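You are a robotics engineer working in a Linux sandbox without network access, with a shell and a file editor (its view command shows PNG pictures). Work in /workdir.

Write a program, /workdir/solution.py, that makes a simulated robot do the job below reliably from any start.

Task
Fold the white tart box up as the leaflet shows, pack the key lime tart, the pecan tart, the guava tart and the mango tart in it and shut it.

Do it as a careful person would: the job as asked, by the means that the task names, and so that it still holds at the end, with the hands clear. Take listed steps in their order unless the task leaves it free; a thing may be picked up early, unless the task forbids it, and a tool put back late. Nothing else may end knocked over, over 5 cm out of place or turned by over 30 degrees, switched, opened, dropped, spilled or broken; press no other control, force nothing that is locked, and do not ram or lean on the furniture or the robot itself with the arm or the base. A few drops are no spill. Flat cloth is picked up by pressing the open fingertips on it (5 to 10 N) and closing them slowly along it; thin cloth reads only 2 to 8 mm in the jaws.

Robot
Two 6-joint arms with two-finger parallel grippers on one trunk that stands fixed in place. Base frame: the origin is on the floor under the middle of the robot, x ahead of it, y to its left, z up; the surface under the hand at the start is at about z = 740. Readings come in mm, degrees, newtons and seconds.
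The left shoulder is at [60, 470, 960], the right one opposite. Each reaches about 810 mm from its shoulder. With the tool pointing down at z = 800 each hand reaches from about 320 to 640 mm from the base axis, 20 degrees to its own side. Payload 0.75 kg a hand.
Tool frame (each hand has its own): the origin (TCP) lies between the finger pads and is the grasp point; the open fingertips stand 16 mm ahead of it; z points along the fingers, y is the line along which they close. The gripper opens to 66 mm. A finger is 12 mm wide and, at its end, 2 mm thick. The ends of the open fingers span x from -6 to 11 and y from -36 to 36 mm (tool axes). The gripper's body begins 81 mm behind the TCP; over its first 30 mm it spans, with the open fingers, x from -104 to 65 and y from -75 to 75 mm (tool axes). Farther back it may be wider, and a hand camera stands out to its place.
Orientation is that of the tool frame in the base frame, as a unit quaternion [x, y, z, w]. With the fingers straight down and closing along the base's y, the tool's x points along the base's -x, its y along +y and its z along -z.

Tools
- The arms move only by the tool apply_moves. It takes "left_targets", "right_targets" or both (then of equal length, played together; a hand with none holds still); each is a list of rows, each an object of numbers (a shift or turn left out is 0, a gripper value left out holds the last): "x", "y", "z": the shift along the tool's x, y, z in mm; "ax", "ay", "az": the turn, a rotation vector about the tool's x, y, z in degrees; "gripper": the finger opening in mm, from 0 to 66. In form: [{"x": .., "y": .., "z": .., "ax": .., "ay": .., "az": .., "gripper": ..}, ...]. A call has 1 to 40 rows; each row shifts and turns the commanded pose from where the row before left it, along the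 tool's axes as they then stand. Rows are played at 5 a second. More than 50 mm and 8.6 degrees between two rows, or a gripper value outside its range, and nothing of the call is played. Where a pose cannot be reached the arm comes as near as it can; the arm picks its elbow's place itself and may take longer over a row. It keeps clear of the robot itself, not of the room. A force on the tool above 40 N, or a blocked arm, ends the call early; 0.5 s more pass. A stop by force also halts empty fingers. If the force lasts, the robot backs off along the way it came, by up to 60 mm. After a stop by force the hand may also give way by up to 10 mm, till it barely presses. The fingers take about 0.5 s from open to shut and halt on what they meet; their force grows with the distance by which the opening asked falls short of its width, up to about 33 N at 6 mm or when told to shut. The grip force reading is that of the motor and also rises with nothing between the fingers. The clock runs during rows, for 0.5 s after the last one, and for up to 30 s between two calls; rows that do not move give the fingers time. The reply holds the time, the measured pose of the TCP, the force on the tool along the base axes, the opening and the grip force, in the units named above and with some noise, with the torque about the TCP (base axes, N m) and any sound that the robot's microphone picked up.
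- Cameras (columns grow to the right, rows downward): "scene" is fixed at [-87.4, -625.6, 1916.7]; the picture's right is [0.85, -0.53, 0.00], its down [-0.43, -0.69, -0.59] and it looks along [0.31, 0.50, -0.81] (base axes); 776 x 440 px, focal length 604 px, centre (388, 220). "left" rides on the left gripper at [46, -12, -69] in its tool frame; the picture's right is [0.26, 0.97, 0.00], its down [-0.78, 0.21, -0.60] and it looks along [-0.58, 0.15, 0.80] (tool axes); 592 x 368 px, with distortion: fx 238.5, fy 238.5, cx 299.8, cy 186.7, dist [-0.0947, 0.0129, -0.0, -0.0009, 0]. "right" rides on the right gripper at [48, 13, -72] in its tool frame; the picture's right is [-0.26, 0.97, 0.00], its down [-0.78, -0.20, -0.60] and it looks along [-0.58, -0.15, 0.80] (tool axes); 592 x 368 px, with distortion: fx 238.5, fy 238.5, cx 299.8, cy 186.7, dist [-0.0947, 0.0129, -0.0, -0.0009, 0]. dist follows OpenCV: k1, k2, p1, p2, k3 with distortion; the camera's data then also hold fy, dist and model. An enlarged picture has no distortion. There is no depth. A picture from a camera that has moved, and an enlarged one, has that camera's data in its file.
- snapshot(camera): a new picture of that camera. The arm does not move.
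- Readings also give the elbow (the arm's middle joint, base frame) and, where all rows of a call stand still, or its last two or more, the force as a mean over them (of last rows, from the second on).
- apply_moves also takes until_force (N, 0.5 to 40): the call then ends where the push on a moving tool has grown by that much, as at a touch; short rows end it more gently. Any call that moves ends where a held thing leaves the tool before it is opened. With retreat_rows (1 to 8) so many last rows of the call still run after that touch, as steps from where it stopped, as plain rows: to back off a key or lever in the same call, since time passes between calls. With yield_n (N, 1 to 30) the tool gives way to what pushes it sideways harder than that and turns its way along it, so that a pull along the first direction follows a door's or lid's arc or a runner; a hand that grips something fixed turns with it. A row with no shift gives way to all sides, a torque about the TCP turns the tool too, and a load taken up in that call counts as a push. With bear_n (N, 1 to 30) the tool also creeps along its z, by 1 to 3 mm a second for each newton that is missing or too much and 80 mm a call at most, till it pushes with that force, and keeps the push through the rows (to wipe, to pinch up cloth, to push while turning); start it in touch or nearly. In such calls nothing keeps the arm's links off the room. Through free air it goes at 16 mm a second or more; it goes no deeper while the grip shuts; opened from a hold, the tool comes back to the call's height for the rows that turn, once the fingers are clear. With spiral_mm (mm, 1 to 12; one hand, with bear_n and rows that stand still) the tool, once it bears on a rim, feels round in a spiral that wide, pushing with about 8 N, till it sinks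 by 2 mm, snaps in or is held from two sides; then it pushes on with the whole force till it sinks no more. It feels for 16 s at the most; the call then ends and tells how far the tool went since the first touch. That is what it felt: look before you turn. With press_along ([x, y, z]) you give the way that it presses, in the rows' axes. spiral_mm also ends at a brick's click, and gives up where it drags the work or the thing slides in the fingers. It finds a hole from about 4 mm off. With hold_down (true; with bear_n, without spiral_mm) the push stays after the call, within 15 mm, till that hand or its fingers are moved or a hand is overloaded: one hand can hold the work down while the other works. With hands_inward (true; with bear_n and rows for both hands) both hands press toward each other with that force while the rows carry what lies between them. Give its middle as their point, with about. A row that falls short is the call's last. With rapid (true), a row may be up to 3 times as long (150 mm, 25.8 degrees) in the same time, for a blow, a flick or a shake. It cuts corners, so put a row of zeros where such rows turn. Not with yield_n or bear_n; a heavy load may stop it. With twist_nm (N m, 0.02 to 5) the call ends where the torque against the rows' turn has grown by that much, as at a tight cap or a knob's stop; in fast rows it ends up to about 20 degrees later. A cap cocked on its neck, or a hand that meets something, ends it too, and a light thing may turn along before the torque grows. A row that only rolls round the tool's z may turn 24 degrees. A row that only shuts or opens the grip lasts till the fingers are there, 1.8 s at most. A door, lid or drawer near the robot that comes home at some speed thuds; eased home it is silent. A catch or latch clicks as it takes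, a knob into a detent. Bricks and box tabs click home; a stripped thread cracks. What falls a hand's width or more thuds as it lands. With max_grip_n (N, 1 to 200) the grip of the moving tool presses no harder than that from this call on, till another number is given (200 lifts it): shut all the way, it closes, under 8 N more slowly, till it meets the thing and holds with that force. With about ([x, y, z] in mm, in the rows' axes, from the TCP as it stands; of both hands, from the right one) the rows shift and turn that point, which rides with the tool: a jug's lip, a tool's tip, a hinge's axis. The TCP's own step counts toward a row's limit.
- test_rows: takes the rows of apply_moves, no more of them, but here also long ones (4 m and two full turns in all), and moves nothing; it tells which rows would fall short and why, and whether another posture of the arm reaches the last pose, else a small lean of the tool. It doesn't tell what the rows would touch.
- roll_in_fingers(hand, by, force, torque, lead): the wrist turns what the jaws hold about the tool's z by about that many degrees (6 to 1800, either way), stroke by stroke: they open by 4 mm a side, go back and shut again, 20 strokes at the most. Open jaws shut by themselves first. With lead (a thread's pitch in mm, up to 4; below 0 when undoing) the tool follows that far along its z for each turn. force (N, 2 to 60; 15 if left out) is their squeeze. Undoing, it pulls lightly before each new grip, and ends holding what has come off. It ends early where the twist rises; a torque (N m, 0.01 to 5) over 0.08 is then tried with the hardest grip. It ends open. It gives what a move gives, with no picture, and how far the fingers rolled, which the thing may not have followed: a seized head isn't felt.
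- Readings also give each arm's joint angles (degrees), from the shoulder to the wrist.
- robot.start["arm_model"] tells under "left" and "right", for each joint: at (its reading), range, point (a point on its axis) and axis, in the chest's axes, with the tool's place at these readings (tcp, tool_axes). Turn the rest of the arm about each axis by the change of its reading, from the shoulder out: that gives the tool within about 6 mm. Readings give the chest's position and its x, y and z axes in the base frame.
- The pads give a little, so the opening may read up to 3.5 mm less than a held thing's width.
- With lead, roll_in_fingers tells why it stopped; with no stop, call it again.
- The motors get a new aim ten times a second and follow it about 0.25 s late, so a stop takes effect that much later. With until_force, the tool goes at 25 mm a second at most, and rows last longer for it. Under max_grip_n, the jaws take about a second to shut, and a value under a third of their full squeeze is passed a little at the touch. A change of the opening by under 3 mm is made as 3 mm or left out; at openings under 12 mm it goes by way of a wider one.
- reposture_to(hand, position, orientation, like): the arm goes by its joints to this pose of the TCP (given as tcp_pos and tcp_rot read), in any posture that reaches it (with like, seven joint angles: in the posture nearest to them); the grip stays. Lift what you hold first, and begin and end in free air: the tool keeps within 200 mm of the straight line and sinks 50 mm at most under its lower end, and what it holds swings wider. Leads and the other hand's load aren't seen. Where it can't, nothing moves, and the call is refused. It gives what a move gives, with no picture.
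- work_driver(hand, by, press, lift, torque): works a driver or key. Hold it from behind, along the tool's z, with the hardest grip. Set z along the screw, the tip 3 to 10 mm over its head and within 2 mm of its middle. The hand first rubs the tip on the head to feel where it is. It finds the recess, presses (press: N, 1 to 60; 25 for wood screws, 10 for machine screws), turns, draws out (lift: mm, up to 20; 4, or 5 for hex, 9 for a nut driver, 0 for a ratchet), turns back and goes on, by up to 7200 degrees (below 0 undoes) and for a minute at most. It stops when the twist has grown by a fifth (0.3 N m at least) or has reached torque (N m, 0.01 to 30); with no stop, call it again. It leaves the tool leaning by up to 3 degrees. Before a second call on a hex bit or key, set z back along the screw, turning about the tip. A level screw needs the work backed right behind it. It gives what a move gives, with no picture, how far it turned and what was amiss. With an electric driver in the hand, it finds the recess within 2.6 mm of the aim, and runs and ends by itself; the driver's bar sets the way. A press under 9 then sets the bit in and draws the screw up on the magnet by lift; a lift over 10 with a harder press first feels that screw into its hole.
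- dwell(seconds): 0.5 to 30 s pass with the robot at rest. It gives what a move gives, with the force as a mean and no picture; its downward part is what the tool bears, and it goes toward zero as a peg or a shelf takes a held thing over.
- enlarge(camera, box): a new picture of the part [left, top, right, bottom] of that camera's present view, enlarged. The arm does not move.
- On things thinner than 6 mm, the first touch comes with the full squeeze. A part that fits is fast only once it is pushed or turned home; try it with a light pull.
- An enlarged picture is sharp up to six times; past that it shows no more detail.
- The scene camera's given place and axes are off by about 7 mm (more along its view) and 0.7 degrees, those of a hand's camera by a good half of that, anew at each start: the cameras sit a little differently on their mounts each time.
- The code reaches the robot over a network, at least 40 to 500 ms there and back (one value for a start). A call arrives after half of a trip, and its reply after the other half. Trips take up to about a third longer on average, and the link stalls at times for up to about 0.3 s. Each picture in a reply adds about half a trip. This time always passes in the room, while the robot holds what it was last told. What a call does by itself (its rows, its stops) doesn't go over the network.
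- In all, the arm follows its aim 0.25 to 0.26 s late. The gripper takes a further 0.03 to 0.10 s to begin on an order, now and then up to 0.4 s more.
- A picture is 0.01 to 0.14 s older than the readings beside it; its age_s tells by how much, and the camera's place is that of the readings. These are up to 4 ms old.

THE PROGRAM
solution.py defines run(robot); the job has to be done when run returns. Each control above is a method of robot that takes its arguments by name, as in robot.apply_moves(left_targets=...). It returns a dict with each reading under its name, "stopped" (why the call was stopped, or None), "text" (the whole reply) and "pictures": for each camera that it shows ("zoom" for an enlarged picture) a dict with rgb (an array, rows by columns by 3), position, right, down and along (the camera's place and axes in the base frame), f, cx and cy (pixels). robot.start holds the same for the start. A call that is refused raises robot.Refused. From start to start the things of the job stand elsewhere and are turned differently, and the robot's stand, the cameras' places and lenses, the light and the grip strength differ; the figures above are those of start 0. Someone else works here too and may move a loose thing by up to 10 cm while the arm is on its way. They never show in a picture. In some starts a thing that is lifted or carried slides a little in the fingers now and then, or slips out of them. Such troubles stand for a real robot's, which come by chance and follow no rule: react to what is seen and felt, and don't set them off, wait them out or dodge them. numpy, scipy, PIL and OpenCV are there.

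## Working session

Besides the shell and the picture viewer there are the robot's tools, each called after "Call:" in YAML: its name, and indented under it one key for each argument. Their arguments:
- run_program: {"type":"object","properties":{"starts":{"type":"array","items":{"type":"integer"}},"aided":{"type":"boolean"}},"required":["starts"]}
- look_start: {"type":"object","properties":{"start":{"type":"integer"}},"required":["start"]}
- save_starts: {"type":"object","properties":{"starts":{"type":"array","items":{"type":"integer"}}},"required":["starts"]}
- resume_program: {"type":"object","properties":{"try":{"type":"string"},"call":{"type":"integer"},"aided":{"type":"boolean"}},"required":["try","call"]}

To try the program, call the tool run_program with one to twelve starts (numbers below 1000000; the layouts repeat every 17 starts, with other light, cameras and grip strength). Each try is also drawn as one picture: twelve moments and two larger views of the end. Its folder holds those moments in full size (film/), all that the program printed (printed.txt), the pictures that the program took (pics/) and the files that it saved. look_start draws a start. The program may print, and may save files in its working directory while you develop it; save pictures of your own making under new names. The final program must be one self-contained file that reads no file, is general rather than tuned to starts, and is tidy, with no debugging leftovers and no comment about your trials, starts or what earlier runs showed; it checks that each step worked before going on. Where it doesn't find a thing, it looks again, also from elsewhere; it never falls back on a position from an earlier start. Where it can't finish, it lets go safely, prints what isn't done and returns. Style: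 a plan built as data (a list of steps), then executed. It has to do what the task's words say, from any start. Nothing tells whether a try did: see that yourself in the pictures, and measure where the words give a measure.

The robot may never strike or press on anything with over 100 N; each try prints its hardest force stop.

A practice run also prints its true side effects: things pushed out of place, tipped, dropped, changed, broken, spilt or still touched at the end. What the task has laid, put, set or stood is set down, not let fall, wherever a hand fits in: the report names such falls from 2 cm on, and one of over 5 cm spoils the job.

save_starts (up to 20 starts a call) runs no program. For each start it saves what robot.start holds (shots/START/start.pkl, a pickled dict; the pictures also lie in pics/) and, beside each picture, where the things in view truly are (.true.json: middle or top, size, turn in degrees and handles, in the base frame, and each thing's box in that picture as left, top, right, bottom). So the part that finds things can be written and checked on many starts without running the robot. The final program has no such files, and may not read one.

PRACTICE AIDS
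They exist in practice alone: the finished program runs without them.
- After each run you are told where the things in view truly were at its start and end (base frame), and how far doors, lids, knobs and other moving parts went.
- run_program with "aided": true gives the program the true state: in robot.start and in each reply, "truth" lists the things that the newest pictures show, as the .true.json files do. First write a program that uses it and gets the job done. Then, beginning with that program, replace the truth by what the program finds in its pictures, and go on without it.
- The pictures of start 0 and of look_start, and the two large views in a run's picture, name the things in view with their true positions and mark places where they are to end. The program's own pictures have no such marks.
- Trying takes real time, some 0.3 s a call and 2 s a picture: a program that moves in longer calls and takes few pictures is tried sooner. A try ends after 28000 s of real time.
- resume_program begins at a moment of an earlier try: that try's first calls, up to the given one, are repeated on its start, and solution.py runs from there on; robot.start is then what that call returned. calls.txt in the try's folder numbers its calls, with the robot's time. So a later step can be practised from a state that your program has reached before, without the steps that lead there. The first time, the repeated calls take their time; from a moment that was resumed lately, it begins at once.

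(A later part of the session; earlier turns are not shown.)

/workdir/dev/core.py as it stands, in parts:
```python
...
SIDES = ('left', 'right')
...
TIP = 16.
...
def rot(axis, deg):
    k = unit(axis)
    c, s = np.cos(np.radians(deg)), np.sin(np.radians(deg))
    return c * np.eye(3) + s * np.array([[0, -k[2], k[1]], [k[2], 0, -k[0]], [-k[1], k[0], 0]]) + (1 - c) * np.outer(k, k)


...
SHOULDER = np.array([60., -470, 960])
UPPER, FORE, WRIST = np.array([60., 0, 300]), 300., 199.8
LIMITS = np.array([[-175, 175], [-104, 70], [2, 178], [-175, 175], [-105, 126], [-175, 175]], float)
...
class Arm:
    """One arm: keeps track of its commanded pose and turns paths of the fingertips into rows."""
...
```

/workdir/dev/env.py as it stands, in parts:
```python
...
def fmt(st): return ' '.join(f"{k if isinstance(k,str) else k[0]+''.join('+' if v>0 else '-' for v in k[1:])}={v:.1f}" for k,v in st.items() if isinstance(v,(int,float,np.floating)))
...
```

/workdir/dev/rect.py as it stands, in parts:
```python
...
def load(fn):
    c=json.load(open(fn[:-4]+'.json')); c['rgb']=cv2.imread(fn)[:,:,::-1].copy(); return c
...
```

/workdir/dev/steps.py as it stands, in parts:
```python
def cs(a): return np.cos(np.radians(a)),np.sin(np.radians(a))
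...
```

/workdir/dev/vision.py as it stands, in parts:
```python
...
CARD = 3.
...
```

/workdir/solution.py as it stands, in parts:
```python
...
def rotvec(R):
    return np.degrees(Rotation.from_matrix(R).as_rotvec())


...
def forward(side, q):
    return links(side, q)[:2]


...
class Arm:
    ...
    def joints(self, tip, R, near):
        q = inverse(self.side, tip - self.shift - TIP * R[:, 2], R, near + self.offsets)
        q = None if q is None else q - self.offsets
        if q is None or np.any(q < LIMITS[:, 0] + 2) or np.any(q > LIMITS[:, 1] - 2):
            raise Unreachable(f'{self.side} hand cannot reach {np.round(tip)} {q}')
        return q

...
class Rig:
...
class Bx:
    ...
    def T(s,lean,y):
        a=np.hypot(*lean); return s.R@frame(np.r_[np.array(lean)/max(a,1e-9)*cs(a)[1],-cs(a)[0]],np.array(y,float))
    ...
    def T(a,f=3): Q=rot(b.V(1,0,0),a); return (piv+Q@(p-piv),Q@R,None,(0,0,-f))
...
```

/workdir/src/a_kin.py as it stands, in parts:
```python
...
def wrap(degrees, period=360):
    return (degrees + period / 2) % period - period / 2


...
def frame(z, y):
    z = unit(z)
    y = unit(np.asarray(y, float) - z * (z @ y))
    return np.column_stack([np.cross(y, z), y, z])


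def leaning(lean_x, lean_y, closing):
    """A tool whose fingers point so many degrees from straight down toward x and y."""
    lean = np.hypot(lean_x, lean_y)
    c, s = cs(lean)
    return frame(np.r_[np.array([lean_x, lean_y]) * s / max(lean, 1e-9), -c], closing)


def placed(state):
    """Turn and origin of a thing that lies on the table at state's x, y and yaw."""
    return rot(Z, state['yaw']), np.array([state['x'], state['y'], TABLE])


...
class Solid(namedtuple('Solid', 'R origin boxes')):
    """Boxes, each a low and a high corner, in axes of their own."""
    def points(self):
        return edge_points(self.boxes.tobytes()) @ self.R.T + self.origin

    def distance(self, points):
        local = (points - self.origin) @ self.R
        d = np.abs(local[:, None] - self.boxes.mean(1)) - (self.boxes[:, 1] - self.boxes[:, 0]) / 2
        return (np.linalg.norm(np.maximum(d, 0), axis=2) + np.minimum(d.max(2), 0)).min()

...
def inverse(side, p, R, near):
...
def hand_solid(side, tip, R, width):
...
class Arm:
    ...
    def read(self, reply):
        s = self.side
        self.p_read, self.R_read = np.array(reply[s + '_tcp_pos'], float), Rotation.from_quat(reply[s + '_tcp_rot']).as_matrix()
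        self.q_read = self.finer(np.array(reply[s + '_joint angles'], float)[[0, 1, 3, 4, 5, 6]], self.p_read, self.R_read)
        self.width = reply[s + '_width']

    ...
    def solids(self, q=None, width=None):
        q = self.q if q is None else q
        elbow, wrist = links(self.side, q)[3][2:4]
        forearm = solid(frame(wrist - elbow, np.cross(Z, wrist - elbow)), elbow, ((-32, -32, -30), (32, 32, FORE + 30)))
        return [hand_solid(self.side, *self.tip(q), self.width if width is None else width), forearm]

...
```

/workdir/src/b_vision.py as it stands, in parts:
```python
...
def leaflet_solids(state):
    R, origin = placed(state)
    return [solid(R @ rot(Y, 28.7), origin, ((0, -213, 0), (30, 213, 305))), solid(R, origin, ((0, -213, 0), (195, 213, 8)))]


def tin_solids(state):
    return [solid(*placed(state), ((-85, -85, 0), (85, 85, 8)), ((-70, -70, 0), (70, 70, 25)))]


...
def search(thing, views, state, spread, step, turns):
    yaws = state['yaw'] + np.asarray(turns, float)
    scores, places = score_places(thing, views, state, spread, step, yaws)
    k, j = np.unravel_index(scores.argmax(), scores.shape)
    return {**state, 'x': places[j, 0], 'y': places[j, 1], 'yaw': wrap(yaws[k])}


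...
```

```bash
cd /workdir; cat > src/c_scripts.py <<'E'


# ---------------------------------------------------------------- scripts, in the box's axes (z from the table)

Travel = namedtuple('Travel', 'side aim')  # through free air, round everything
Look = namedtuple('Look', 'side')  # is the box still where it was?
Move = namedtuple('Move', 'aims options')
Grip = namedtuple('Grip', 'side width rows squeeze', defaults=(4, None))
Wait = namedtuple('Wait', 'seconds')

MIDDLE = (3, 0, 0)  # of the shut fingertips, in the tool's axes


def move(side, aims, **options):
    return Move({side: aims}, options)


def both(left, right, **options):
    return Move({'left': left, 'right': right}, options)


def touch(point, R, where=MIDDLE, grip=None, push=(0, 0, 0)):
    """The aim that puts a place on the fingertips at a point."""
    return Aim(np.array(point, float) - R @ where, R, grip, np.array(push, float))


def carried(aim, R, origin):
    return Aim(R @ aim.tip + origin, R @ aim.R, aim.grip, R @ aim.push)


def aims_of(script):
    """Each (side, aim) of a script, with the opening that the fingers then have."""
    widths, out = dict.fromkeys(SIDES, 66), []
    for part in script:
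        if isinstance(part, Grip):
            widths[part.side] = part.width
        for side, aims in ({part.side: [part.aim]} if isinstance(part, Travel) else getattr(part, 'aims', {})).items():
            for aim in aims:
                widths[side] = widths[side] if aim.grip is None else aim.grip
                out.append((side, aim._replace(grip=widths[side])))
    return out


def hold(side, point, R, force, width=0, above=65, where=None):
    """Fingertips that keep the card from sliding: the script that sets them down and the one that lifts them."""
    if where is None:
        where = min([(-3, 0, 0), (9, 0, 0)], key=lambda corner: (R @ corner)[2]) if width else MIDDLE

    def at(height, push=0):
        return touch(point + height * Z, R, where, width, -push * Z)
    down = [Travel(side, at(above)), Look(side), move(side, [at(11)], free=True), move(side, [at(0), at(0, force)], step=5)]
    return down, [move(side, [at(0), at(above)], free=True)]


def one_finger(out, sideways, finger, along):
    """Aims for one open fingertip at a flat edge: so far out, so high, and rolled, yawed and leaning like a scoop."""
    corners = np.array([(-3, 33 * finger, 0), (9, 33 * finger, 0.)])

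    def aim(far, high, roll, yaw, scoop, push=(0, 0)):
        R = rot(np.cross(sideways, out), yaw) @ rot(np.cross(Z, out), scoop) @ rot(np.cross(Z, sideways), roll) @ frame(-Z, finger * out)
        c = corners @ R.T
        tip = out * (far - (c @ out).min()) + sideways * (along - (c @ sideways).mean()) + Z * (high - c[:, 2].min())
        return Aim(tip, R, 66, out * push[0] + Z * push[1])
    return aim


def get_under(side, finger, edge):
    """Presses a fingertip against a flat edge and rocks it, so that the edge climbs on to it."""
    return [Travel(side, finger(edge + 10, 70, -2, 10, 5)), Look(side),
            move(side, [finger(edge + 10, 10, -2, 10, 5)], free=True),
            move(side, [finger(edge + 8, 0, -2, 10, 5), finger(edge + 8, 0, -2, 10, 5, (0, -3))]
                 + [finger(edge, 0, -2, 10, 5, (-force, -3)) for force in (0, 4, 8, 11)], step=3),
            move(side, [finger(edge, 0, 25, 10, 5, (-11, -3))]
                 + [finger(edge - 0.5, 0, 25, yaw, scoop, (-11, -3)) for yaw, scoop in ((2, 8), (-3, 12), (-6, 16))], spin=3)]


def raise_side(box, s):
    """The right hand holds the base; the left gets under a side and bends it well past upright, for it springs back."""
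    ahead = 1 if abs(wrap(box['yaw'])) < 90 else -1
    far = s * ahead > 0
    finger = one_finger(s * X, s * Y, s * ahead, 45 if far else -45)
    down, up = hold('right', np.array([-20 * s, -30 * ahead, CARD]), leaning(0, 35 * ahead, -ahead * X), 20, 66, 75)

    def arc(angle, force=4):
        along, across, steep = np.array(cs(angle)), np.array(cs(angle - 90)), np.array(cs(74))
        overlap = np.interp(angle, (10, 40, 74), (6, 7, 13))
        x, z = (91.4, 1.5) + 1.5 * across + 52.8 * along - overlap * (steep if angle < 74 else along)
        roll = 25 if far else np.interp(angle, (40, 110), (25, -15))
        return finger(x, max(z, 0), roll, -6, 16, -force * (across if angle > 74 else np.array(cs(-16))))
    return down + get_under('left', finger, 144.2) + [
        move('left', [arc(10, 8), arc(15, 7), arc(20, 6), arc(30, 5)], step=3),
        move('left', [arc(angle) for angle in range(40, 141, 10)] + [arc(150, 6), arc(160, 12)], step=6), Wait(5),
        move('left', [arc(angle, 1) for angle in (140, 130, 120, 110)]
             + [finger(x, z, 25 if far else -5, -6, 16) for x, z in ((100, 42), (112, 50), (115, 80))], step=8)] + up


def fold_ear(box, s, end):
    """The left hand pinches an ear and twists it well past square."""
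    c, n = cs(np.clip(box['side', s], 80, 90))
    up, inward, hinge = np.array([s * c, 0, n]), np.array([-s * n, 0, c]), np.array([s * 91.4, 76.4 if end > 0 else -80, 1.5])
    lean = 12 if (s, end) == (1, -1) else 0
    first = box['ear', s, end] + 10

    def aim(angle, height=33, grip=None):
        along = end * Y * cs(angle)[0] + inward * cs(angle)[1]
        R = frame(along * cs(lean)[1] - up * cs(lean)[0], np.cross(s * along, up))
        return Aim(hinge + up * height + along * (43 - 3 * s), R, grip)
    down, lift = hold('right', np.array([60 if (s, end) == (-1, -1) else -35, -175, CARD]), leaning(0, 35, Y), 10, above=40)
    return down + [Travel('left', aim(first, 85, 56)), Look('left'), move('left', [aim(first)], free=True),
                   Grip('left', 0, squeeze=15), move('left', [aim(a) for a in np.linspace(first, 153, 28)], spin=7), Wait(4),
                   move('left', [aim(a) for a in np.linspace(153, 90, 11)], spin=7), Grip('left', 20, 3),
                   move('left', [aim(90, 85)], free=True)] + lift


def upright(y, z, lean, width, finger=0, push=(0, 0)):
    """An aim in the box's middle plane, closing along it; finger 1 is the one nearer the lid."""
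    return touch((0, y, z), leaning(0, lean, Y), (3, finger * width / 2, 0), width, (0, *push))


def pin_base():
    return hold('left', np.array([0, 25, CARD + 1]), leaning(0, -28, Y), 22, above=80)


def raise_front(box):
    """The right hand gets under the end of the front and stands it up."""
    finger, (down, up) = one_finger(-Y, X, -1, 0), pin_base()

    def arc(angle):
        c, n = cs(angle)
        return finger(83.2 + 80 * c + 2 * n, 80 * n, 0, 0, 42)
    return down + get_under('right', finger, 192.7) + [
        move('right', [finger(191, 0, 25, -6, 28, (-4, -2)), finger(188, 0, 20, -6, 40, (-2, -1))], spin=3),
        move('right', [finger(178, 1, 10, 0, 42), finger(168, 8, 0, 0, 42)], step=4),
        move('right', [arc(angle) for angle in range(15, 96, 10)], step=8), Wait(2),
        move('right', [arc(angle) for angle in (85, 70, 55, 45)] + [finger(200, 60, 0, 0, 42), finger(200, 80, 0, 0, 42)], step=12)] + up


LATCH_PULL = 70


def roll_front(box):
    """One finger rolls the inner wall over the other, which backs the front wall; then both squeeze them together."""
    down, up = pin_base()

    def arc(angle):
        c, n = cs(angle)
        return upright(-83.2 - 88 * c - 2 * n, 88 * n, 42, 66, 1)

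    def over(angle):
        c, n = cs(angle)
        y, z = -83.2 + 6.9 * min(angle / 110, 1) + 36 * n - 2 * c, 54.5 + 36 * c + 2 * n
        lean = np.interp(angle, (0, 45, 90, 120, 150), (42, 35, 30, 20, 12))
        width = min(66, (y - np.interp(angle, (45, 90), (-105, -86))) / cs(lean)[0])
        return upright(y, z, lean, width, 1, (4 * max(c, 0.5), -3 * n))
    tuck = [upright(y - pull * LATCH_PULL, z, lean, width, 1, (0, -3)) for y, z, lean, width, pull in
            ((-53, 21, 10, 33, 0), (-56, 16, 6, 30, 1 / 3), (-57, 13, 0, 30, 2 / 3), (-57, 12, -10, 35, 1))]
    squeeze = Aim(tuck[-1].tip - 8 * Y, tuck[-1].R, 0, -7 * Z)
    return down + [Travel('right', upright(-178, 78, 42, 66, 1)), Look('right'), move('right', [upright(-165, 62, 42, 66, 1)], free=True),
                   move('right', [arc(angle) for angle in (50, 60, 70, 80)] + [over(0)], step=8),
                   move('right', [over(angle) for angle in (15, 30, 45, 60, 75, 90, 100, 110, 120, 130, 140)], step=5, spin=3),
                   move('left', [up[0].aims['left'][0], touch((0, 30, 25), leaning(0, -28, Y)), touch((0, 70, 115), leaning(0, -28, Y))]),
                   move('right', tuck + [tuck[-1]._replace(push=-7 * Z)], step=8, spin=3, squeeze=200),
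                   move('right', [squeeze] * 8), move('right', [Aim(squeeze.tip, squeeze.R, 40)] * 4),
                   move('right', [Aim(squeeze.tip + 75 * Z, squeeze.R)], free=True)]


def click_tabs(box):
    """A light pinch slides down the double wall and takes the tabs into their slots."""
    return [Travel('right', upright(-79.5, 85, 0, 36)), Look('right'), move('right', [upright(-79.5, 34, 0, 36)], free=True),
            Grip('right', 0, 6, 10),
            move('right', [upright(-79.5, z, 0, 0, 0, (0, -force)) for z, force in ((34, 8), (34, 8), (24, 12), (14, 12))], step=3),
            move('right', [upright(-79.5, 14, 0, 0)] * 2 + [upright(-79.5, 14, 0, 30)] * 3 + [upright(-79.5, 85, 0, 30)], free=True)]


def press_rim(y, forces):
    """Both fingertips press on the top of the front wall."""
    def at(z, force=0):
        return touch((0, y, z), leaning(0, 0, -X), grip=66, push=-force * Z)
    return [Travel('right', at(105)), Look('right'), move('right', [at(80)], free=True), move('right', [at(57)], step=4),
            move('right', [at(57, force) for force in forces for _ in range(2)]), Wait(2),
            move('right', [at(57), at(90)], step=8, free=True)]


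def raise_back(box):
    """The right hand tips the box by its front wall; the left gets under the lid and pushes it up past upright."""
    pivot, pinch = np.array([0, -84.7, 0]), upright(-80, 32, 0, 0)

    def tipped(tilt, force):
        Q = rot(X, tilt)
        return Aim(pivot + Q @ (pinch.tip - pivot), Q @ pinch.R, None, -force * Z)

    def arc(angle, radius, lean, tilt=0):
        c, n = cs(angle)
        point = np.array([0, 79.8 + radius * c + 4 * n, 1.5 + radius * n - 4 * c])
        return touch(pivot + rot(X, tilt) @ (point - pivot), leaning(0, -lean, Y), grip=0)
    shares, ready = np.linspace(0, 1, 16)[1:], arc(-9, 290, 80, 30)
    return [Travel('left', ready), Travel('right', upright(-80, 85, 0, 40)), Look('right'),
            move('right', [upright(-80, 32, 0, 40)], free=True), Grip('right', 0, 5, 200),
            move('right', [tipped(0, 8), tipped(0, 3)] + [tipped(tilt, 3) for tilt in (10, 20, 30)], spin=3),
            move('left', [arc(-9, 265, 80, 30), arc(-7, 182, 80, 30)], free=True),
            both([arc(40 * k - 5, 182 + 6 * k, 80 - 5 * k, 30 * (1 - k)) for k in shares],
                 [tipped(30 * (1 - k), 3 + 7 * k) for k in shares], step=40, spin=8),
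            move('left', [arc(*v) for v in ((50, 189, 70), (65, 190, 65), (80, 191, 60), (90, 192, 55), (103, 192, 50))], step=10), Wait(4),
            move('left', [arc(*v) for v in ((80, 191, 60), (65, 195, 65), (50, 200, 70), (40, 210, 70), (36, 280, 70))], step=15),
            move('right', [pinch]), Grip('right', 40), move('right', [upright(-80, 85, 0, 40)], free=True)]


def chain(angles, lengths, out=0):
    """Along back wall, lid and flap at these crease angles: the point that lies out from the last, and that one's slope."""
    point, slope = np.array([79.8, 1.5]), 0
    for angle, length in zip(angles, lengths):
        slope += angle
        point = point + length * np.array(cs(slope))
    return np.r_[0, point + out * np.array(cs(slope - 90))], slope


def lid_axes(box, ahead=0):
    """The middle of the lid's hinge, the way along the lid and the way its inside faces."""
    hinge, slope = chain((box['back'] + ahead, box['lid']), (53.1, 0))
    return hinge, np.r_[0, cs(slope)], np.r_[0, cs(slope + 90)]


def hold_floor(y):
    return hold('right', np.array([0, y, CARD]), leaning(0, 20, -X), 20, 66, 80)


def twist_wing(box, s):
    """The left hand pinches a wing from the lid's end and twists it in."""
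    (hinge, along, inside), (down, up), first = lid_axes(box), hold_floor(25), box['wing', s]

    def aim(angle, far=114, grip=None):
        out = s * X * cs(angle)[0] + inside * cs(angle)[1]
        return touch(hinge + 86.8 * s * X + far * along + 30 * out, frame(-along, np.cross(out, along)), grip=grip)
    return down + [Travel('left', aim(first, 185, 60)), Look('left'), move('left', [aim(first)], free=True), Grip('left', 0, 4, 200),
                   move('left', [aim(a) for a in np.linspace(first, 100, 18)], spin=7), Wait(2),
                   move('left', [aim(a) for a in np.linspace(100, 65, 8)], spin=7), Grip('left', 24, 3),
                   move('left', [aim(65, 215)], free=True)] + up


def crease_wing(box, s, last=13):
    """With one finger outside the lid and one outside the wing, squeezes the wing almost flat on the lid."""
    (hinge, along, inside), (down, up) = lid_axes(box, 8), hold_floor(25)

    def aim(width, angle, inset=27, far=113, back=0, push=0):
        c, n = cs(angle)
        across, inward = s * X * c + inside * n, inside * c - s * X * n
        R = frame(inward * cs(20)[1] - along * cs(20)[0], np.cross(s * inward, along))
        point = hinge + (86.8 - inset) * s * X - 1.5 * inside + far * along + across * width / 2 - back * inward
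        return touch(point, R, (9 if s > 0 else -3, 0, 0), width, -push * s * X)
    return down + [Travel('left', aim(66, 27, far=215, back=70)), Look('left'), move('left', [aim(66, 27, back=70)], free=True),
                   move('left', [aim(66, 27), aim(48, 27), aim(48, 27)], step=10, squeeze=200),
                   move('left', [aim(44, 38, push=2), aim(36, 50, push=4), aim(29, 62, push=4), aim(26, 78, 31, push=4)], spin=4, step=4),
                   Grip('left', last, 25), Grip('left', 60),
                   move('left', [aim(66, 60, 20), aim(66, 60, 20, 215)], spin=7, free=True)] + up


def bend_flap(box):
    """The left hand pinches the flap and bends it only just past square: what springs back later holds the lid shut."""
    back, first, (down, up) = box['back'], box['flap'], hold_floor(0)

    def aim(wall, angle, far=27, grip=None):
        point, slope = chain((wall, box['lid'], angle), (53.1, 153.1, far))
        return touch(point, frame(np.r_[0, cs(slope + 180)], np.r_[0, cs(slope - 90)]), grip=grip)
    bend = [aim(back + (30 - back) * k, first + (98 - first) * k) for k in np.linspace(0, 1, 16)]
    ease = [aim(30 + (back - 30) * k, 98 - 43 * k) for k in np.linspace(0, 1, 8)]
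    return down + [Travel('left', aim(back, first, 90, 66)), Look('left'), move('left', bend[:1], free=True), Grip('left', 0, 4, 200),
                   move('left', bend, spin=7), Wait(2), move('left', ease, spin=7), Grip('left', 50),
                   move('left', [aim(back, 55, 90)], free=True)] + up


def shut_lid(box):
    """The left hand swings the lid over and then backs the box; the right bends the flap in and guides it down."""
    down = hold('right', np.array([0, -79, 56]), leaning(0, 50, Y), 15, above=40, where=(3, -2, 0))[0]
    back, lid, rim = box['back'], box['lid'], down[-1].aims['right'][0]

    def behind(wall, angle, far, lean):
        return touch(chain((wall, angle), (53.1, far), 4)[0], leaning(0, -lean, Y), grip=0)

    def backstop(y, z, force=0):
        return touch((0, y, z), leaning(0, -45, Y), grip=0, push=-force * Y)

    def on_flap(ajar, angle, width, lean, out=2, force=0):
        point = chain((89, 91 - ajar, angle), (53.1, 153.1, 26), out)[0]
        return touch(point, leaning(0, lean, Y), (3, -width / 2, 0), width, force * Y)

    def on_lid(ajar, width, lean, out=2):
        return touch(chain((89, 91 - ajar), (53.1, 128), out)[0], leaning(0, lean, Y), (3, width / 2, 0), width)
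    swing = [behind(*v) for v in ((back, lid + 3, 85, 75), (max(back, 60), max(lid, 12), 87, 70), (max(back, 75), max(lid, 14), 88, 65),
                                  (90, max(lid, 18), 90, 55), (90, max(lid, 30), 92, 50), (90, max(lid, 42), 94, 45),
                                  (90, max(lid, 54), 95, 42), (90, 65, 96, 40))]
    guide = ((23, 80, 41, 27), (23, 92, 38, 29), (23, 103, 35, 31), (21, 110, 35, 32), (17, 110, 35, 34), (13, 107, 35, 35))
    return down + [
        Travel('left', behind(back - 12, lid, 240, 75)), move('left', [behind(back - 12, lid, 85, 75)], free=True),
        move('left', swing, step=10), Wait(3),
        move('right', [rim, Aim(np.array([0, -82, 62]), rim.R), Aim(np.array([0, -140, 75]), rim.R),
                       Aim(np.array([0, -140, 135]), leaning(0, 35, Y), 50), on_flap(25, 57, 50, 25, 22)], free=True),
        move('right', [on_flap(25, 57, 50, 25), on_flap(23, 66, 45, 25)], step=4),
        move('left', [Aim(swing[-1].tip + 25 * Z, swing[-1].R), backstop(115, 100), backstop(100, 42)], free=True),
        move('left', [backstop(85, 42)], step=5),
        both([backstop(85, 42, 3)], [on_flap(*v, force=4) for v in guide], step=4),
        both([backstop(85, 42)], [on_lid(12, 45, 22), on_lid(11, 60, 8), on_lid(10, 66, 0)], step=5),
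        move('right', [on_lid(0, 66, 0)], step=4), Wait(4),
        both([backstop(130, 70)], [on_lid(0, 66, 0, 70)], step=8, free=True)]


def grasp_side(box, s, closing):
    """The left hand's pinch on a standing side, near the card's centre of weight: (above it, on it)."""
    angle = np.clip(box['side', s] + 2, 80, 90)
    up = np.array([s * cs(angle)[0], 0, cs(angle)[1]])
    R = frame(-up, closing * X)
    return [Aim(np.array([s * 91.4, 30, 1.5]) + up * height, R, grip) for height, grip in ((90, 50), (32, None))]
E
cat > /tmp/t2.py <<'E'
exec(open('/workdir/dev/env.py').read())
L=pickle.load(open('/workdir/dev/layouts.pkl','rb'))
st=pickle.load(open('/workdir/shots/13/start.pkl','rb')); arms={s:Arm(s,st) for s in SIDES}
def margins(script,state,leaf,tin=None):
    R,o=placed(state); m=dict(reach=99,plate=99,leaf=99,lim=99,tin=99); q={s:None for s in SIDES}
    for side,aim in aims_of(script):
        a=carried(aim,R,o); sh=SHOULDER*[1,-1 if side=='left' else 1,1]
        m['reach']=min(m['reach'],605-np.linalg.norm(a.tip-(WRIST+TIP)*a.R[:,2]-sh))
        P=hand_solid(side,a.tip,a.R,a.grip).points()
        try:
            qq=inverse(side,a.tip-TIP*a.R[:,2],a.R,np.array([0,0,90,0,60,0.]) ); m['lim']=min(m['lim'],(qq-LIMITS[:,0]).min(),(LIMITS[:,1]-qq).min())
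            P=np.r_[P,arms[side].solids(qq)[1].points()]
        except Unreachable: pass
        m['plate']=min(m['plate'],PLATE.distance(P))
        if leaf: m['leaf']=min(m['leaf'],min(s.distance(P) for s in leaflet_solids(leaf)))
        if tin: m['tin']=min(m['tin'],tin_solids(tin)[0].distance(P))
    if leaf: m['card']=gap(BOX.solids(state),leaflet_solids(leaf))
    return fmt(m)
flat=dict.fromkeys(BOX.names[1:],0.)
sides={**flat,('side',1):89,('side',-1):89,**{('ear',s,e):-35 for s in(1,-1) for e in (1,-1)}}
ears={**sides,**{('ear',s,e):89 for s in(1,-1) for e in (1,-1)}}
fr={**ears,'front':90,'rim':90,'inner':90}; bk={**fr,'back':41,'lid':8}; w1={**bk,('wing',1):54,('wing',-1):54}; w2={**bk,('wing',1):93,('wing',-1):93}; fl={**w2,'flap':54}
A=dict(x=342,y=127,yaw=0);B=dict(x=402,y=100,yaw=0);F=dict(x=352,y=135,yaw=0);G=dict(x=345,y=50,yaw=0); leaf=L[11]['leaflet']; tin=dict(x=380,y=-185,yaw=0)
if __name__=='__main__':
  for n,f,s in [('far',lambda b:raise_side(b,1),{**flat,**A}),('near',lambda b:raise_side(b,-1),{**flat,('side',1):89,**B})]+[(f'ear{s}{e}',lambda b,s=s,e=e:fold_ear(b,s,e),{**sides,**F}) for s in (1,-1) for e in (1,-1)]+[('front',raise_front,{**ears,**F}),('roll',roll_front,{**ears,**F}),('click',click_tabs,{**fr,**G}),('rim',lambda b:press_rim(-78,(8,)),{**fr,**G}),('back',raise_back,{**fr,**G})]+[(f'tw{s}',lambda b,s=s:twist_wing(b,s),{**bk,**G}) for s in (1,-1)]+[(f'cr{s}',lambda b,s=s:crease_wing(b,s),{**w1,**G}) for s in (1,-1)]+[('flap',bend_flap,{**w2,**G}),('shut',shut_lid,{**fl,**G})]:
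    print(n,margins(f(s),s,leaf,tin))
E
python3 /tmp/t2.py
```

```text
far reach=79.7 plate=84.0 leaf=-3.5 lim=17.6 tin=99.0 card=-5.9
near reach=46.4 plate=24.2 leaf=5.6 lim=10.3 tin=80.4 card=-12.1
ear11 reach=99.0 plate=92.0 leaf=34.2 lim=33.2 tin=11.0 card=-2.9
ear1-1 reach=27.9 plate=92.0 leaf=1.1 lim=12.6 tin=11.0 card=-2.9
ear-11 reach=99.0 plate=-0.8 leaf=99.0 lim=8.0 tin=11.0 card=-2.9
ear-1-1 reach=99.0 plate=-0.8 leaf=62.7 lim=25.0 tin=11.0 card=-2.9
front reach=37.8 plate=99.0 leaf=10.7 lim=9.6 tin=-2.6 card=29.1
roll reach=25.8 plate=99.0 leaf=66.7 lim=9.0 tin=1.6 card=29.1
click reach=72.5 plate=99.0 leaf=73.5 lim=21.7 tin=45.4 card=35.7
rim reach=67.0 plate=99.0 leaf=99.0 lim=25.5 tin=81.4 card=35.7
back reach=73.0 plate=99.0 leaf=82.1 lim=23.7 tin=28.7 card=35.7
tw1 reach=42.8 plate=99.0 leaf=74.5 lim=12.6 tin=99.0 card=35.7
tw-1 reach=42.8 plate=25.0 leaf=74.5 lim=12.9 tin=99.0 card=35.7
cr1 reach=42.8 plate=99.0 leaf=52.4 lim=12.9 tin=99.0 card=35.7
cr-1 reach=42.8 plate=-12.7 leaf=74.5 lim=12.6 tin=99.0 card=35.7
flap reach=64.0 plate=99.0 leaf=69.8 lim=17.5 tin=85.2 card=35.7
shut reach=65.7 plate=99.0 leaf=93.8 lim=26.0 tin=37.4 card=35.7
```

```bash
cd /workdir; cat src/*.py > solution.py; cat >> solution.py <<'E'

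import pickle
def run(robot):
    rig=Rig(robot); flat=dict.fromkeys(BOX.names[1:],0.)
    sides={**flat,('side',1):89,('side',-1):89,**{('ear',s,e):-35 for s in(1,-1) for e in (1,-1)}}
    bk={**flat,'back':41,'lid':8}; w1={**bk,('wing',1):54,('wing',-1):54}
    out=[]
    for name,script,st in (('near',raise_side({**flat,'yaw':0},-1),dict(x=402,y=100,yaw=0)),('near',raise_side({**flat,'yaw':0},-1),dict(x=402,y=150,yaw=-12)),('earb',fold_ear(sides,-1,1),dict(x=352,y=135,yaw=0)),('earf',fold_ear(sides,-1,-1),dict(x=352,y=135,yaw=0)),
            ('tw',twist_wing(bk,-1),dict(x=345,y=50,yaw=0)),('cr',crease_wing(w1,-1),dict(x=345,y=50,yaw=0))):
        A=[a for s,a in aims_of(script) if s=='left']
        if len(A)>16: A=A[:len(A)*3//4:2]
        for k,a in enumerate(A):
            a=carried(a,*placed(st)); arm=rig.arms['left']; p,R=arm.p_read,arm.R_read
            try: q=arm.joints(a._replace(tip=a.tip+40*X))
            except Unreachable: continue
            rows=[]
            for j in range(1,9):
                p1,R1=forward('left',arm.q_read+(q-arm.q_read)*j/8); rows.append(dict(zip(('x','y','z','ax','ay','az'),map(float,np.r_[R.T@(p1-p),rotvec(R.T@R1)])),gripper=float(a.grip))); p,R=p1,R1
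            rows+=[dict(zip('xyz',map(float,R.T@(-10*X))))]*14
            try: t=robot.test_rows(left_targets=rows)['text']
            except robot.Refused as e: t=str(e)
            out.append((name,k,a,t))
    pickle.dump([(n,k,tuple(a),t) for n,k,a,t in out],open('log.pkl','wb')); print(len(out),out[3][3][:600])
E
```

```text
(no output)
```

Call:
run_program:
  starts: [13]

```text
start 13: the program ran to its end; ended at 32 s after 82 calls; force stops 0; side effects: none; picture: runs/060_start13/film.png
truly, at the start (base frame, mm): white tart box middle [410.0, 72.0, 741.0], turned -7.0 degrees; key lime tart middle [544.0, -239.0, 754.0], turned 113.0 degrees; white tart box inside top [410.0, 74.0, 743.0], turned -7.0 degrees; pecan tart middle [511.0, -164.0, 754.0], turned 138.0 degrees; guava tart middle [469.0, -272.0, 754.0], turned 163.0 degrees; mango tart middle [436.0, -196.0, 754.0], turned -172.0 degrees; small baking tin middle [490.0, -218.0, 744.0], turned 113.0 degrees; white tart box left side middle [292.0, 87.0, 741.0], turned to 0.0 degrees (shut 90.0, open 0.0); white tart box left front ear middle [279.0, -20.0, 741.0], turned to -0.0 degrees (shut 90.0, open 0.0); white tart box left back ear middle [306.0, 194.0, 741.0], turned to 0.0 degrees (shut 90.0, open 0.0); white tart box inner wall middle [389.0, -94.0, 741.0], turned to -0.0 degrees (shut 90.0, open 0.0); white tart box front wall middle [396.0, -35.0, 741.0], turned to -0.0 degrees (shut 90.0, open 0.0); white tart box wall top middle [392.0, -65.0, 741.0], turned to -0.0 degrees (shut 90.0, open 0.0); white tart box back wall middle [423.0, 180.0, 741.0], turned to -0.0 degrees (shut 90.0, open 0.0); white tart box left lid wing middle [330.0, 299.0, 741.0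], turned to 0.0 degrees (shut 90.0, open 0.0); white tart box right front ear middle [513.0, -49.0, 741.0], turned to -0.0 degrees (shut 90.0, open 0.0)
truly, at the end (base frame, mm): white tart box middle [410.0, 72.0, 741.0], turned -7.0 degrees; key lime tart middle [544.0, -239.0, 754.0], turned 113.0 degrees; white tart box inside top [410.0, 74.0, 743.0], turned -7.0 degrees; pecan tart middle [511.0, -164.0, 754.0], turned 138.0 degrees; guava tart middle [469.0, -272.0, 754.0], turned 163.0 degrees; mango tart middle [436.0, -196.0, 754.0], turned -172.0 degrees; small baking tin middle [490.0, -218.0, 744.0], turned 113.0 degrees; white tart box left side middle [292.0, 87.0, 741.0], turned to 0.0 degrees (shut 90.0, open 0.0); white tart box left front ear middle [279.0, -20.0, 741.0], turned to -0.0 degrees (shut 90.0, open 0.0); white tart box left back ear middle [306.0, 194.0, 741.0], turned to 0.0 degrees (shut 90.0, open 0.0); white tart box inner wall middle [389.0, -94.0, 741.0], turned to -0.0 degrees (shut 90.0, open 0.0); white tart box front wall middle [396.0, -35.0, 741.0], turned to -0.0 degrees (shut 90.0, open 0.0); white tart box wall top middle [392.0, -65.0, 741.0], turned to -0.0 degrees (shut 90.0, open 0.0); white tart box back wall middle [423.0, 180.0, 741.0], turned to -0.0 degrees (shut 90.0, open 0.0); white tart box left lid wing middle [330.0, 299.0, 741.0], turned to 0.0 degrees (shut 90.0, open 0.0); white tart box right front ear middle [513.0, -49.0, 741.0], turned to -0.0 degrees (shut 90.0, open 0.0)
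truly, parts that move: white tart box left side turns from 90 (shut) to 0 (open) degrees: 0 at the start, 0 to 0 on the way, 0 at the end; white tart box left front ear turns from 90 (shut) to 0 (open) degrees: -0 at the start, -0 to -0 on the way, -0 at the end; white tart box left back ear turns from 90 (shut) to 0 (open) degrees: 0 at the start, 0 to 0 on the way, 0 at the end; white tart box inner wall turns from 90 (shut) to 0 (open) degrees: -0 at the start, -0 to -0 on the way, -0 at the end; white tart box front wall turns from 90 (shut) to 0 (open) degrees: -0 at the start, -0 to -0 on the way, -0 at the end; white tart box wall top turns from 90 (shut) to 0 (open) degrees: -0 at the start, -0 to -0 on the way, -0 at the end; white tart box back wall turns from 90 (shut) to 0 (open) degrees: -0 at the start, -0 to -0 on the way, -0 at the end; white tart box left lid wing turns from 90 (shut) to 0 (open) degrees: 0 at the start, 0 to 0 on the way, 0 at the end
82 left hand would fall short: row 16, 17, 18, 19, 20, 21, 22 (row 16: the arm would meet the robot's body; short by 11.0 mm and 0.0 degrees; no clear posture reaches the last pose from here)
```

```bash
cd /workdir; cat > /tmp/t3.py <<'E'
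exec(open('/workdir/dev/env.py').read())
st=pickle.load(open('/workdir/shots/13/start.pkl','rb')); arm=Arm('left',st); o=''
for n,k,a,t in pickle.load(open('/workdir/runs/060_start13/log.pkl','rb')):
    a=Aim(*a); m=re.search(r'\(row (\d+): the arm would meet the robot.s body; short by ([\d.]+)',t)
    if not m: o+=f'{n}{k}:{"ok" if "short" not in t else t[:150]} '; continue
    r=int(m.group(1)); dx=40-10*(r-8)+float(m.group(2))
    b=a._replace(tip=a.tip+dx*X); q=arm.joints(b); S=arm.solids(q,a.grip)
    d=[PLATE.distance(Solid(S[0].R,S[0].origin,bx[None]).points()) for bx in S[0].boxes]
    o+=f'\n{n}{k} room={-dx:.0f} model={min(d):.0f}(b{np.argmin(d)}) {np.array(d[:5]).round()} fore={PLATE.distance(S[1].points()):.0f} '
print(o)
E
python3 /tmp/t3.py | awk 'NR%2==0' | cut -c1-200
```

```text
near0 room=59 model=-20(b12) [15. 13. 26. 30. 50.] fore=95 
near2 room=29 model=9(b1) [31.  9. 42. 68. 47.] fore=54 
near4 room=20 model=11(b1) [33. 11. 47. 68. 42.] fore=43 
near6 room=19 model=7(b1) [27.  7. 62. 48. 40.] fore=36 
near8 room=41 model=-4(b1) [17. -4. 51. 37. 35.] fore=40 
near10 room=84 model=-14(b1) [  4. -14.  35.  25.  23.] fore=63 
near0 room=69 model=-20(b12) [16. 13. 24. 40. 49.] fore=95 
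near2 room=40 model=10(b1) [27. 10. 23. 77. 42.] fore=54 
near4 room=23 model=8(b1) [26.  8. 25. 75. 29.] fore=31 
near6 room=22 model=8(b1) [32.  8. 52. 60. 33.] fore=23 
near8 room=40 model=1(b1) [25.  1. 45. 53. 33.] fore=36 
near10 room=93 model=-14(b1) [  6. -14.  22.  37.  22.] fore=64 near11:ok near12:ok near13:ok 
earb1 room=1 model=-2(b1) [14. -2.  8. 89. 31.] fore=71 
earb3 room=26 model=-5(b1) [19. -5. 46. 68. 39.] fore=68 
earb5 room=44 model=-3(b1) [11. -3. 64. 41. 31.] fore=70 
earb7 room=69 model=3(b1) [ 5.  3. 73. 10. 22.] fore=65 
earb9 room=96 model=-19(b3) [  1.  12.  70. -19.  15.] fore=59 earb10:ok 
earb12 room=76 model=-11(b3) [  3.   4.  72. -11.  19.] fore=63 
earb14 room=50 model=-3(b1) [ 9. -3. 66. 12. 29.] fore=69 
earf0 room=31 model=-19(b12) [32. 32. 36. 37. 63.] fore=111 
earf2 room=14 model=-6(b1) [15. -6. 26. 53. 34.] fore=71 
earf4 room=35 model=-6(b1) [14. -6. 55. 29. 34.] fore=71 
earf6 room=60 model=-4(b1) [ 4. -4. 66.  2. 23.] fore=68 
earf8 room=86 model=-18(b3) [ -1.   4.  69. -18.  16.] fore=61 earf9:ok earf10:ok 
earf12 room=76 model=2(b3) [ 3.  4. 72.  2. 19.] fore=64 
earf14 room=51 model=-4(b1) [ 8. -4. 65. 33. 28.] fore=69 
cr0 room=64 model=34(b5) [ 65.  78. 123.  41.  91.] fore=136 cr1:left hand would fall short: row 6, 19, 20, 21, 22 (row 6: the arm can't take that pose from this posture; short by 35.0 mm and 9.0 degr
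```

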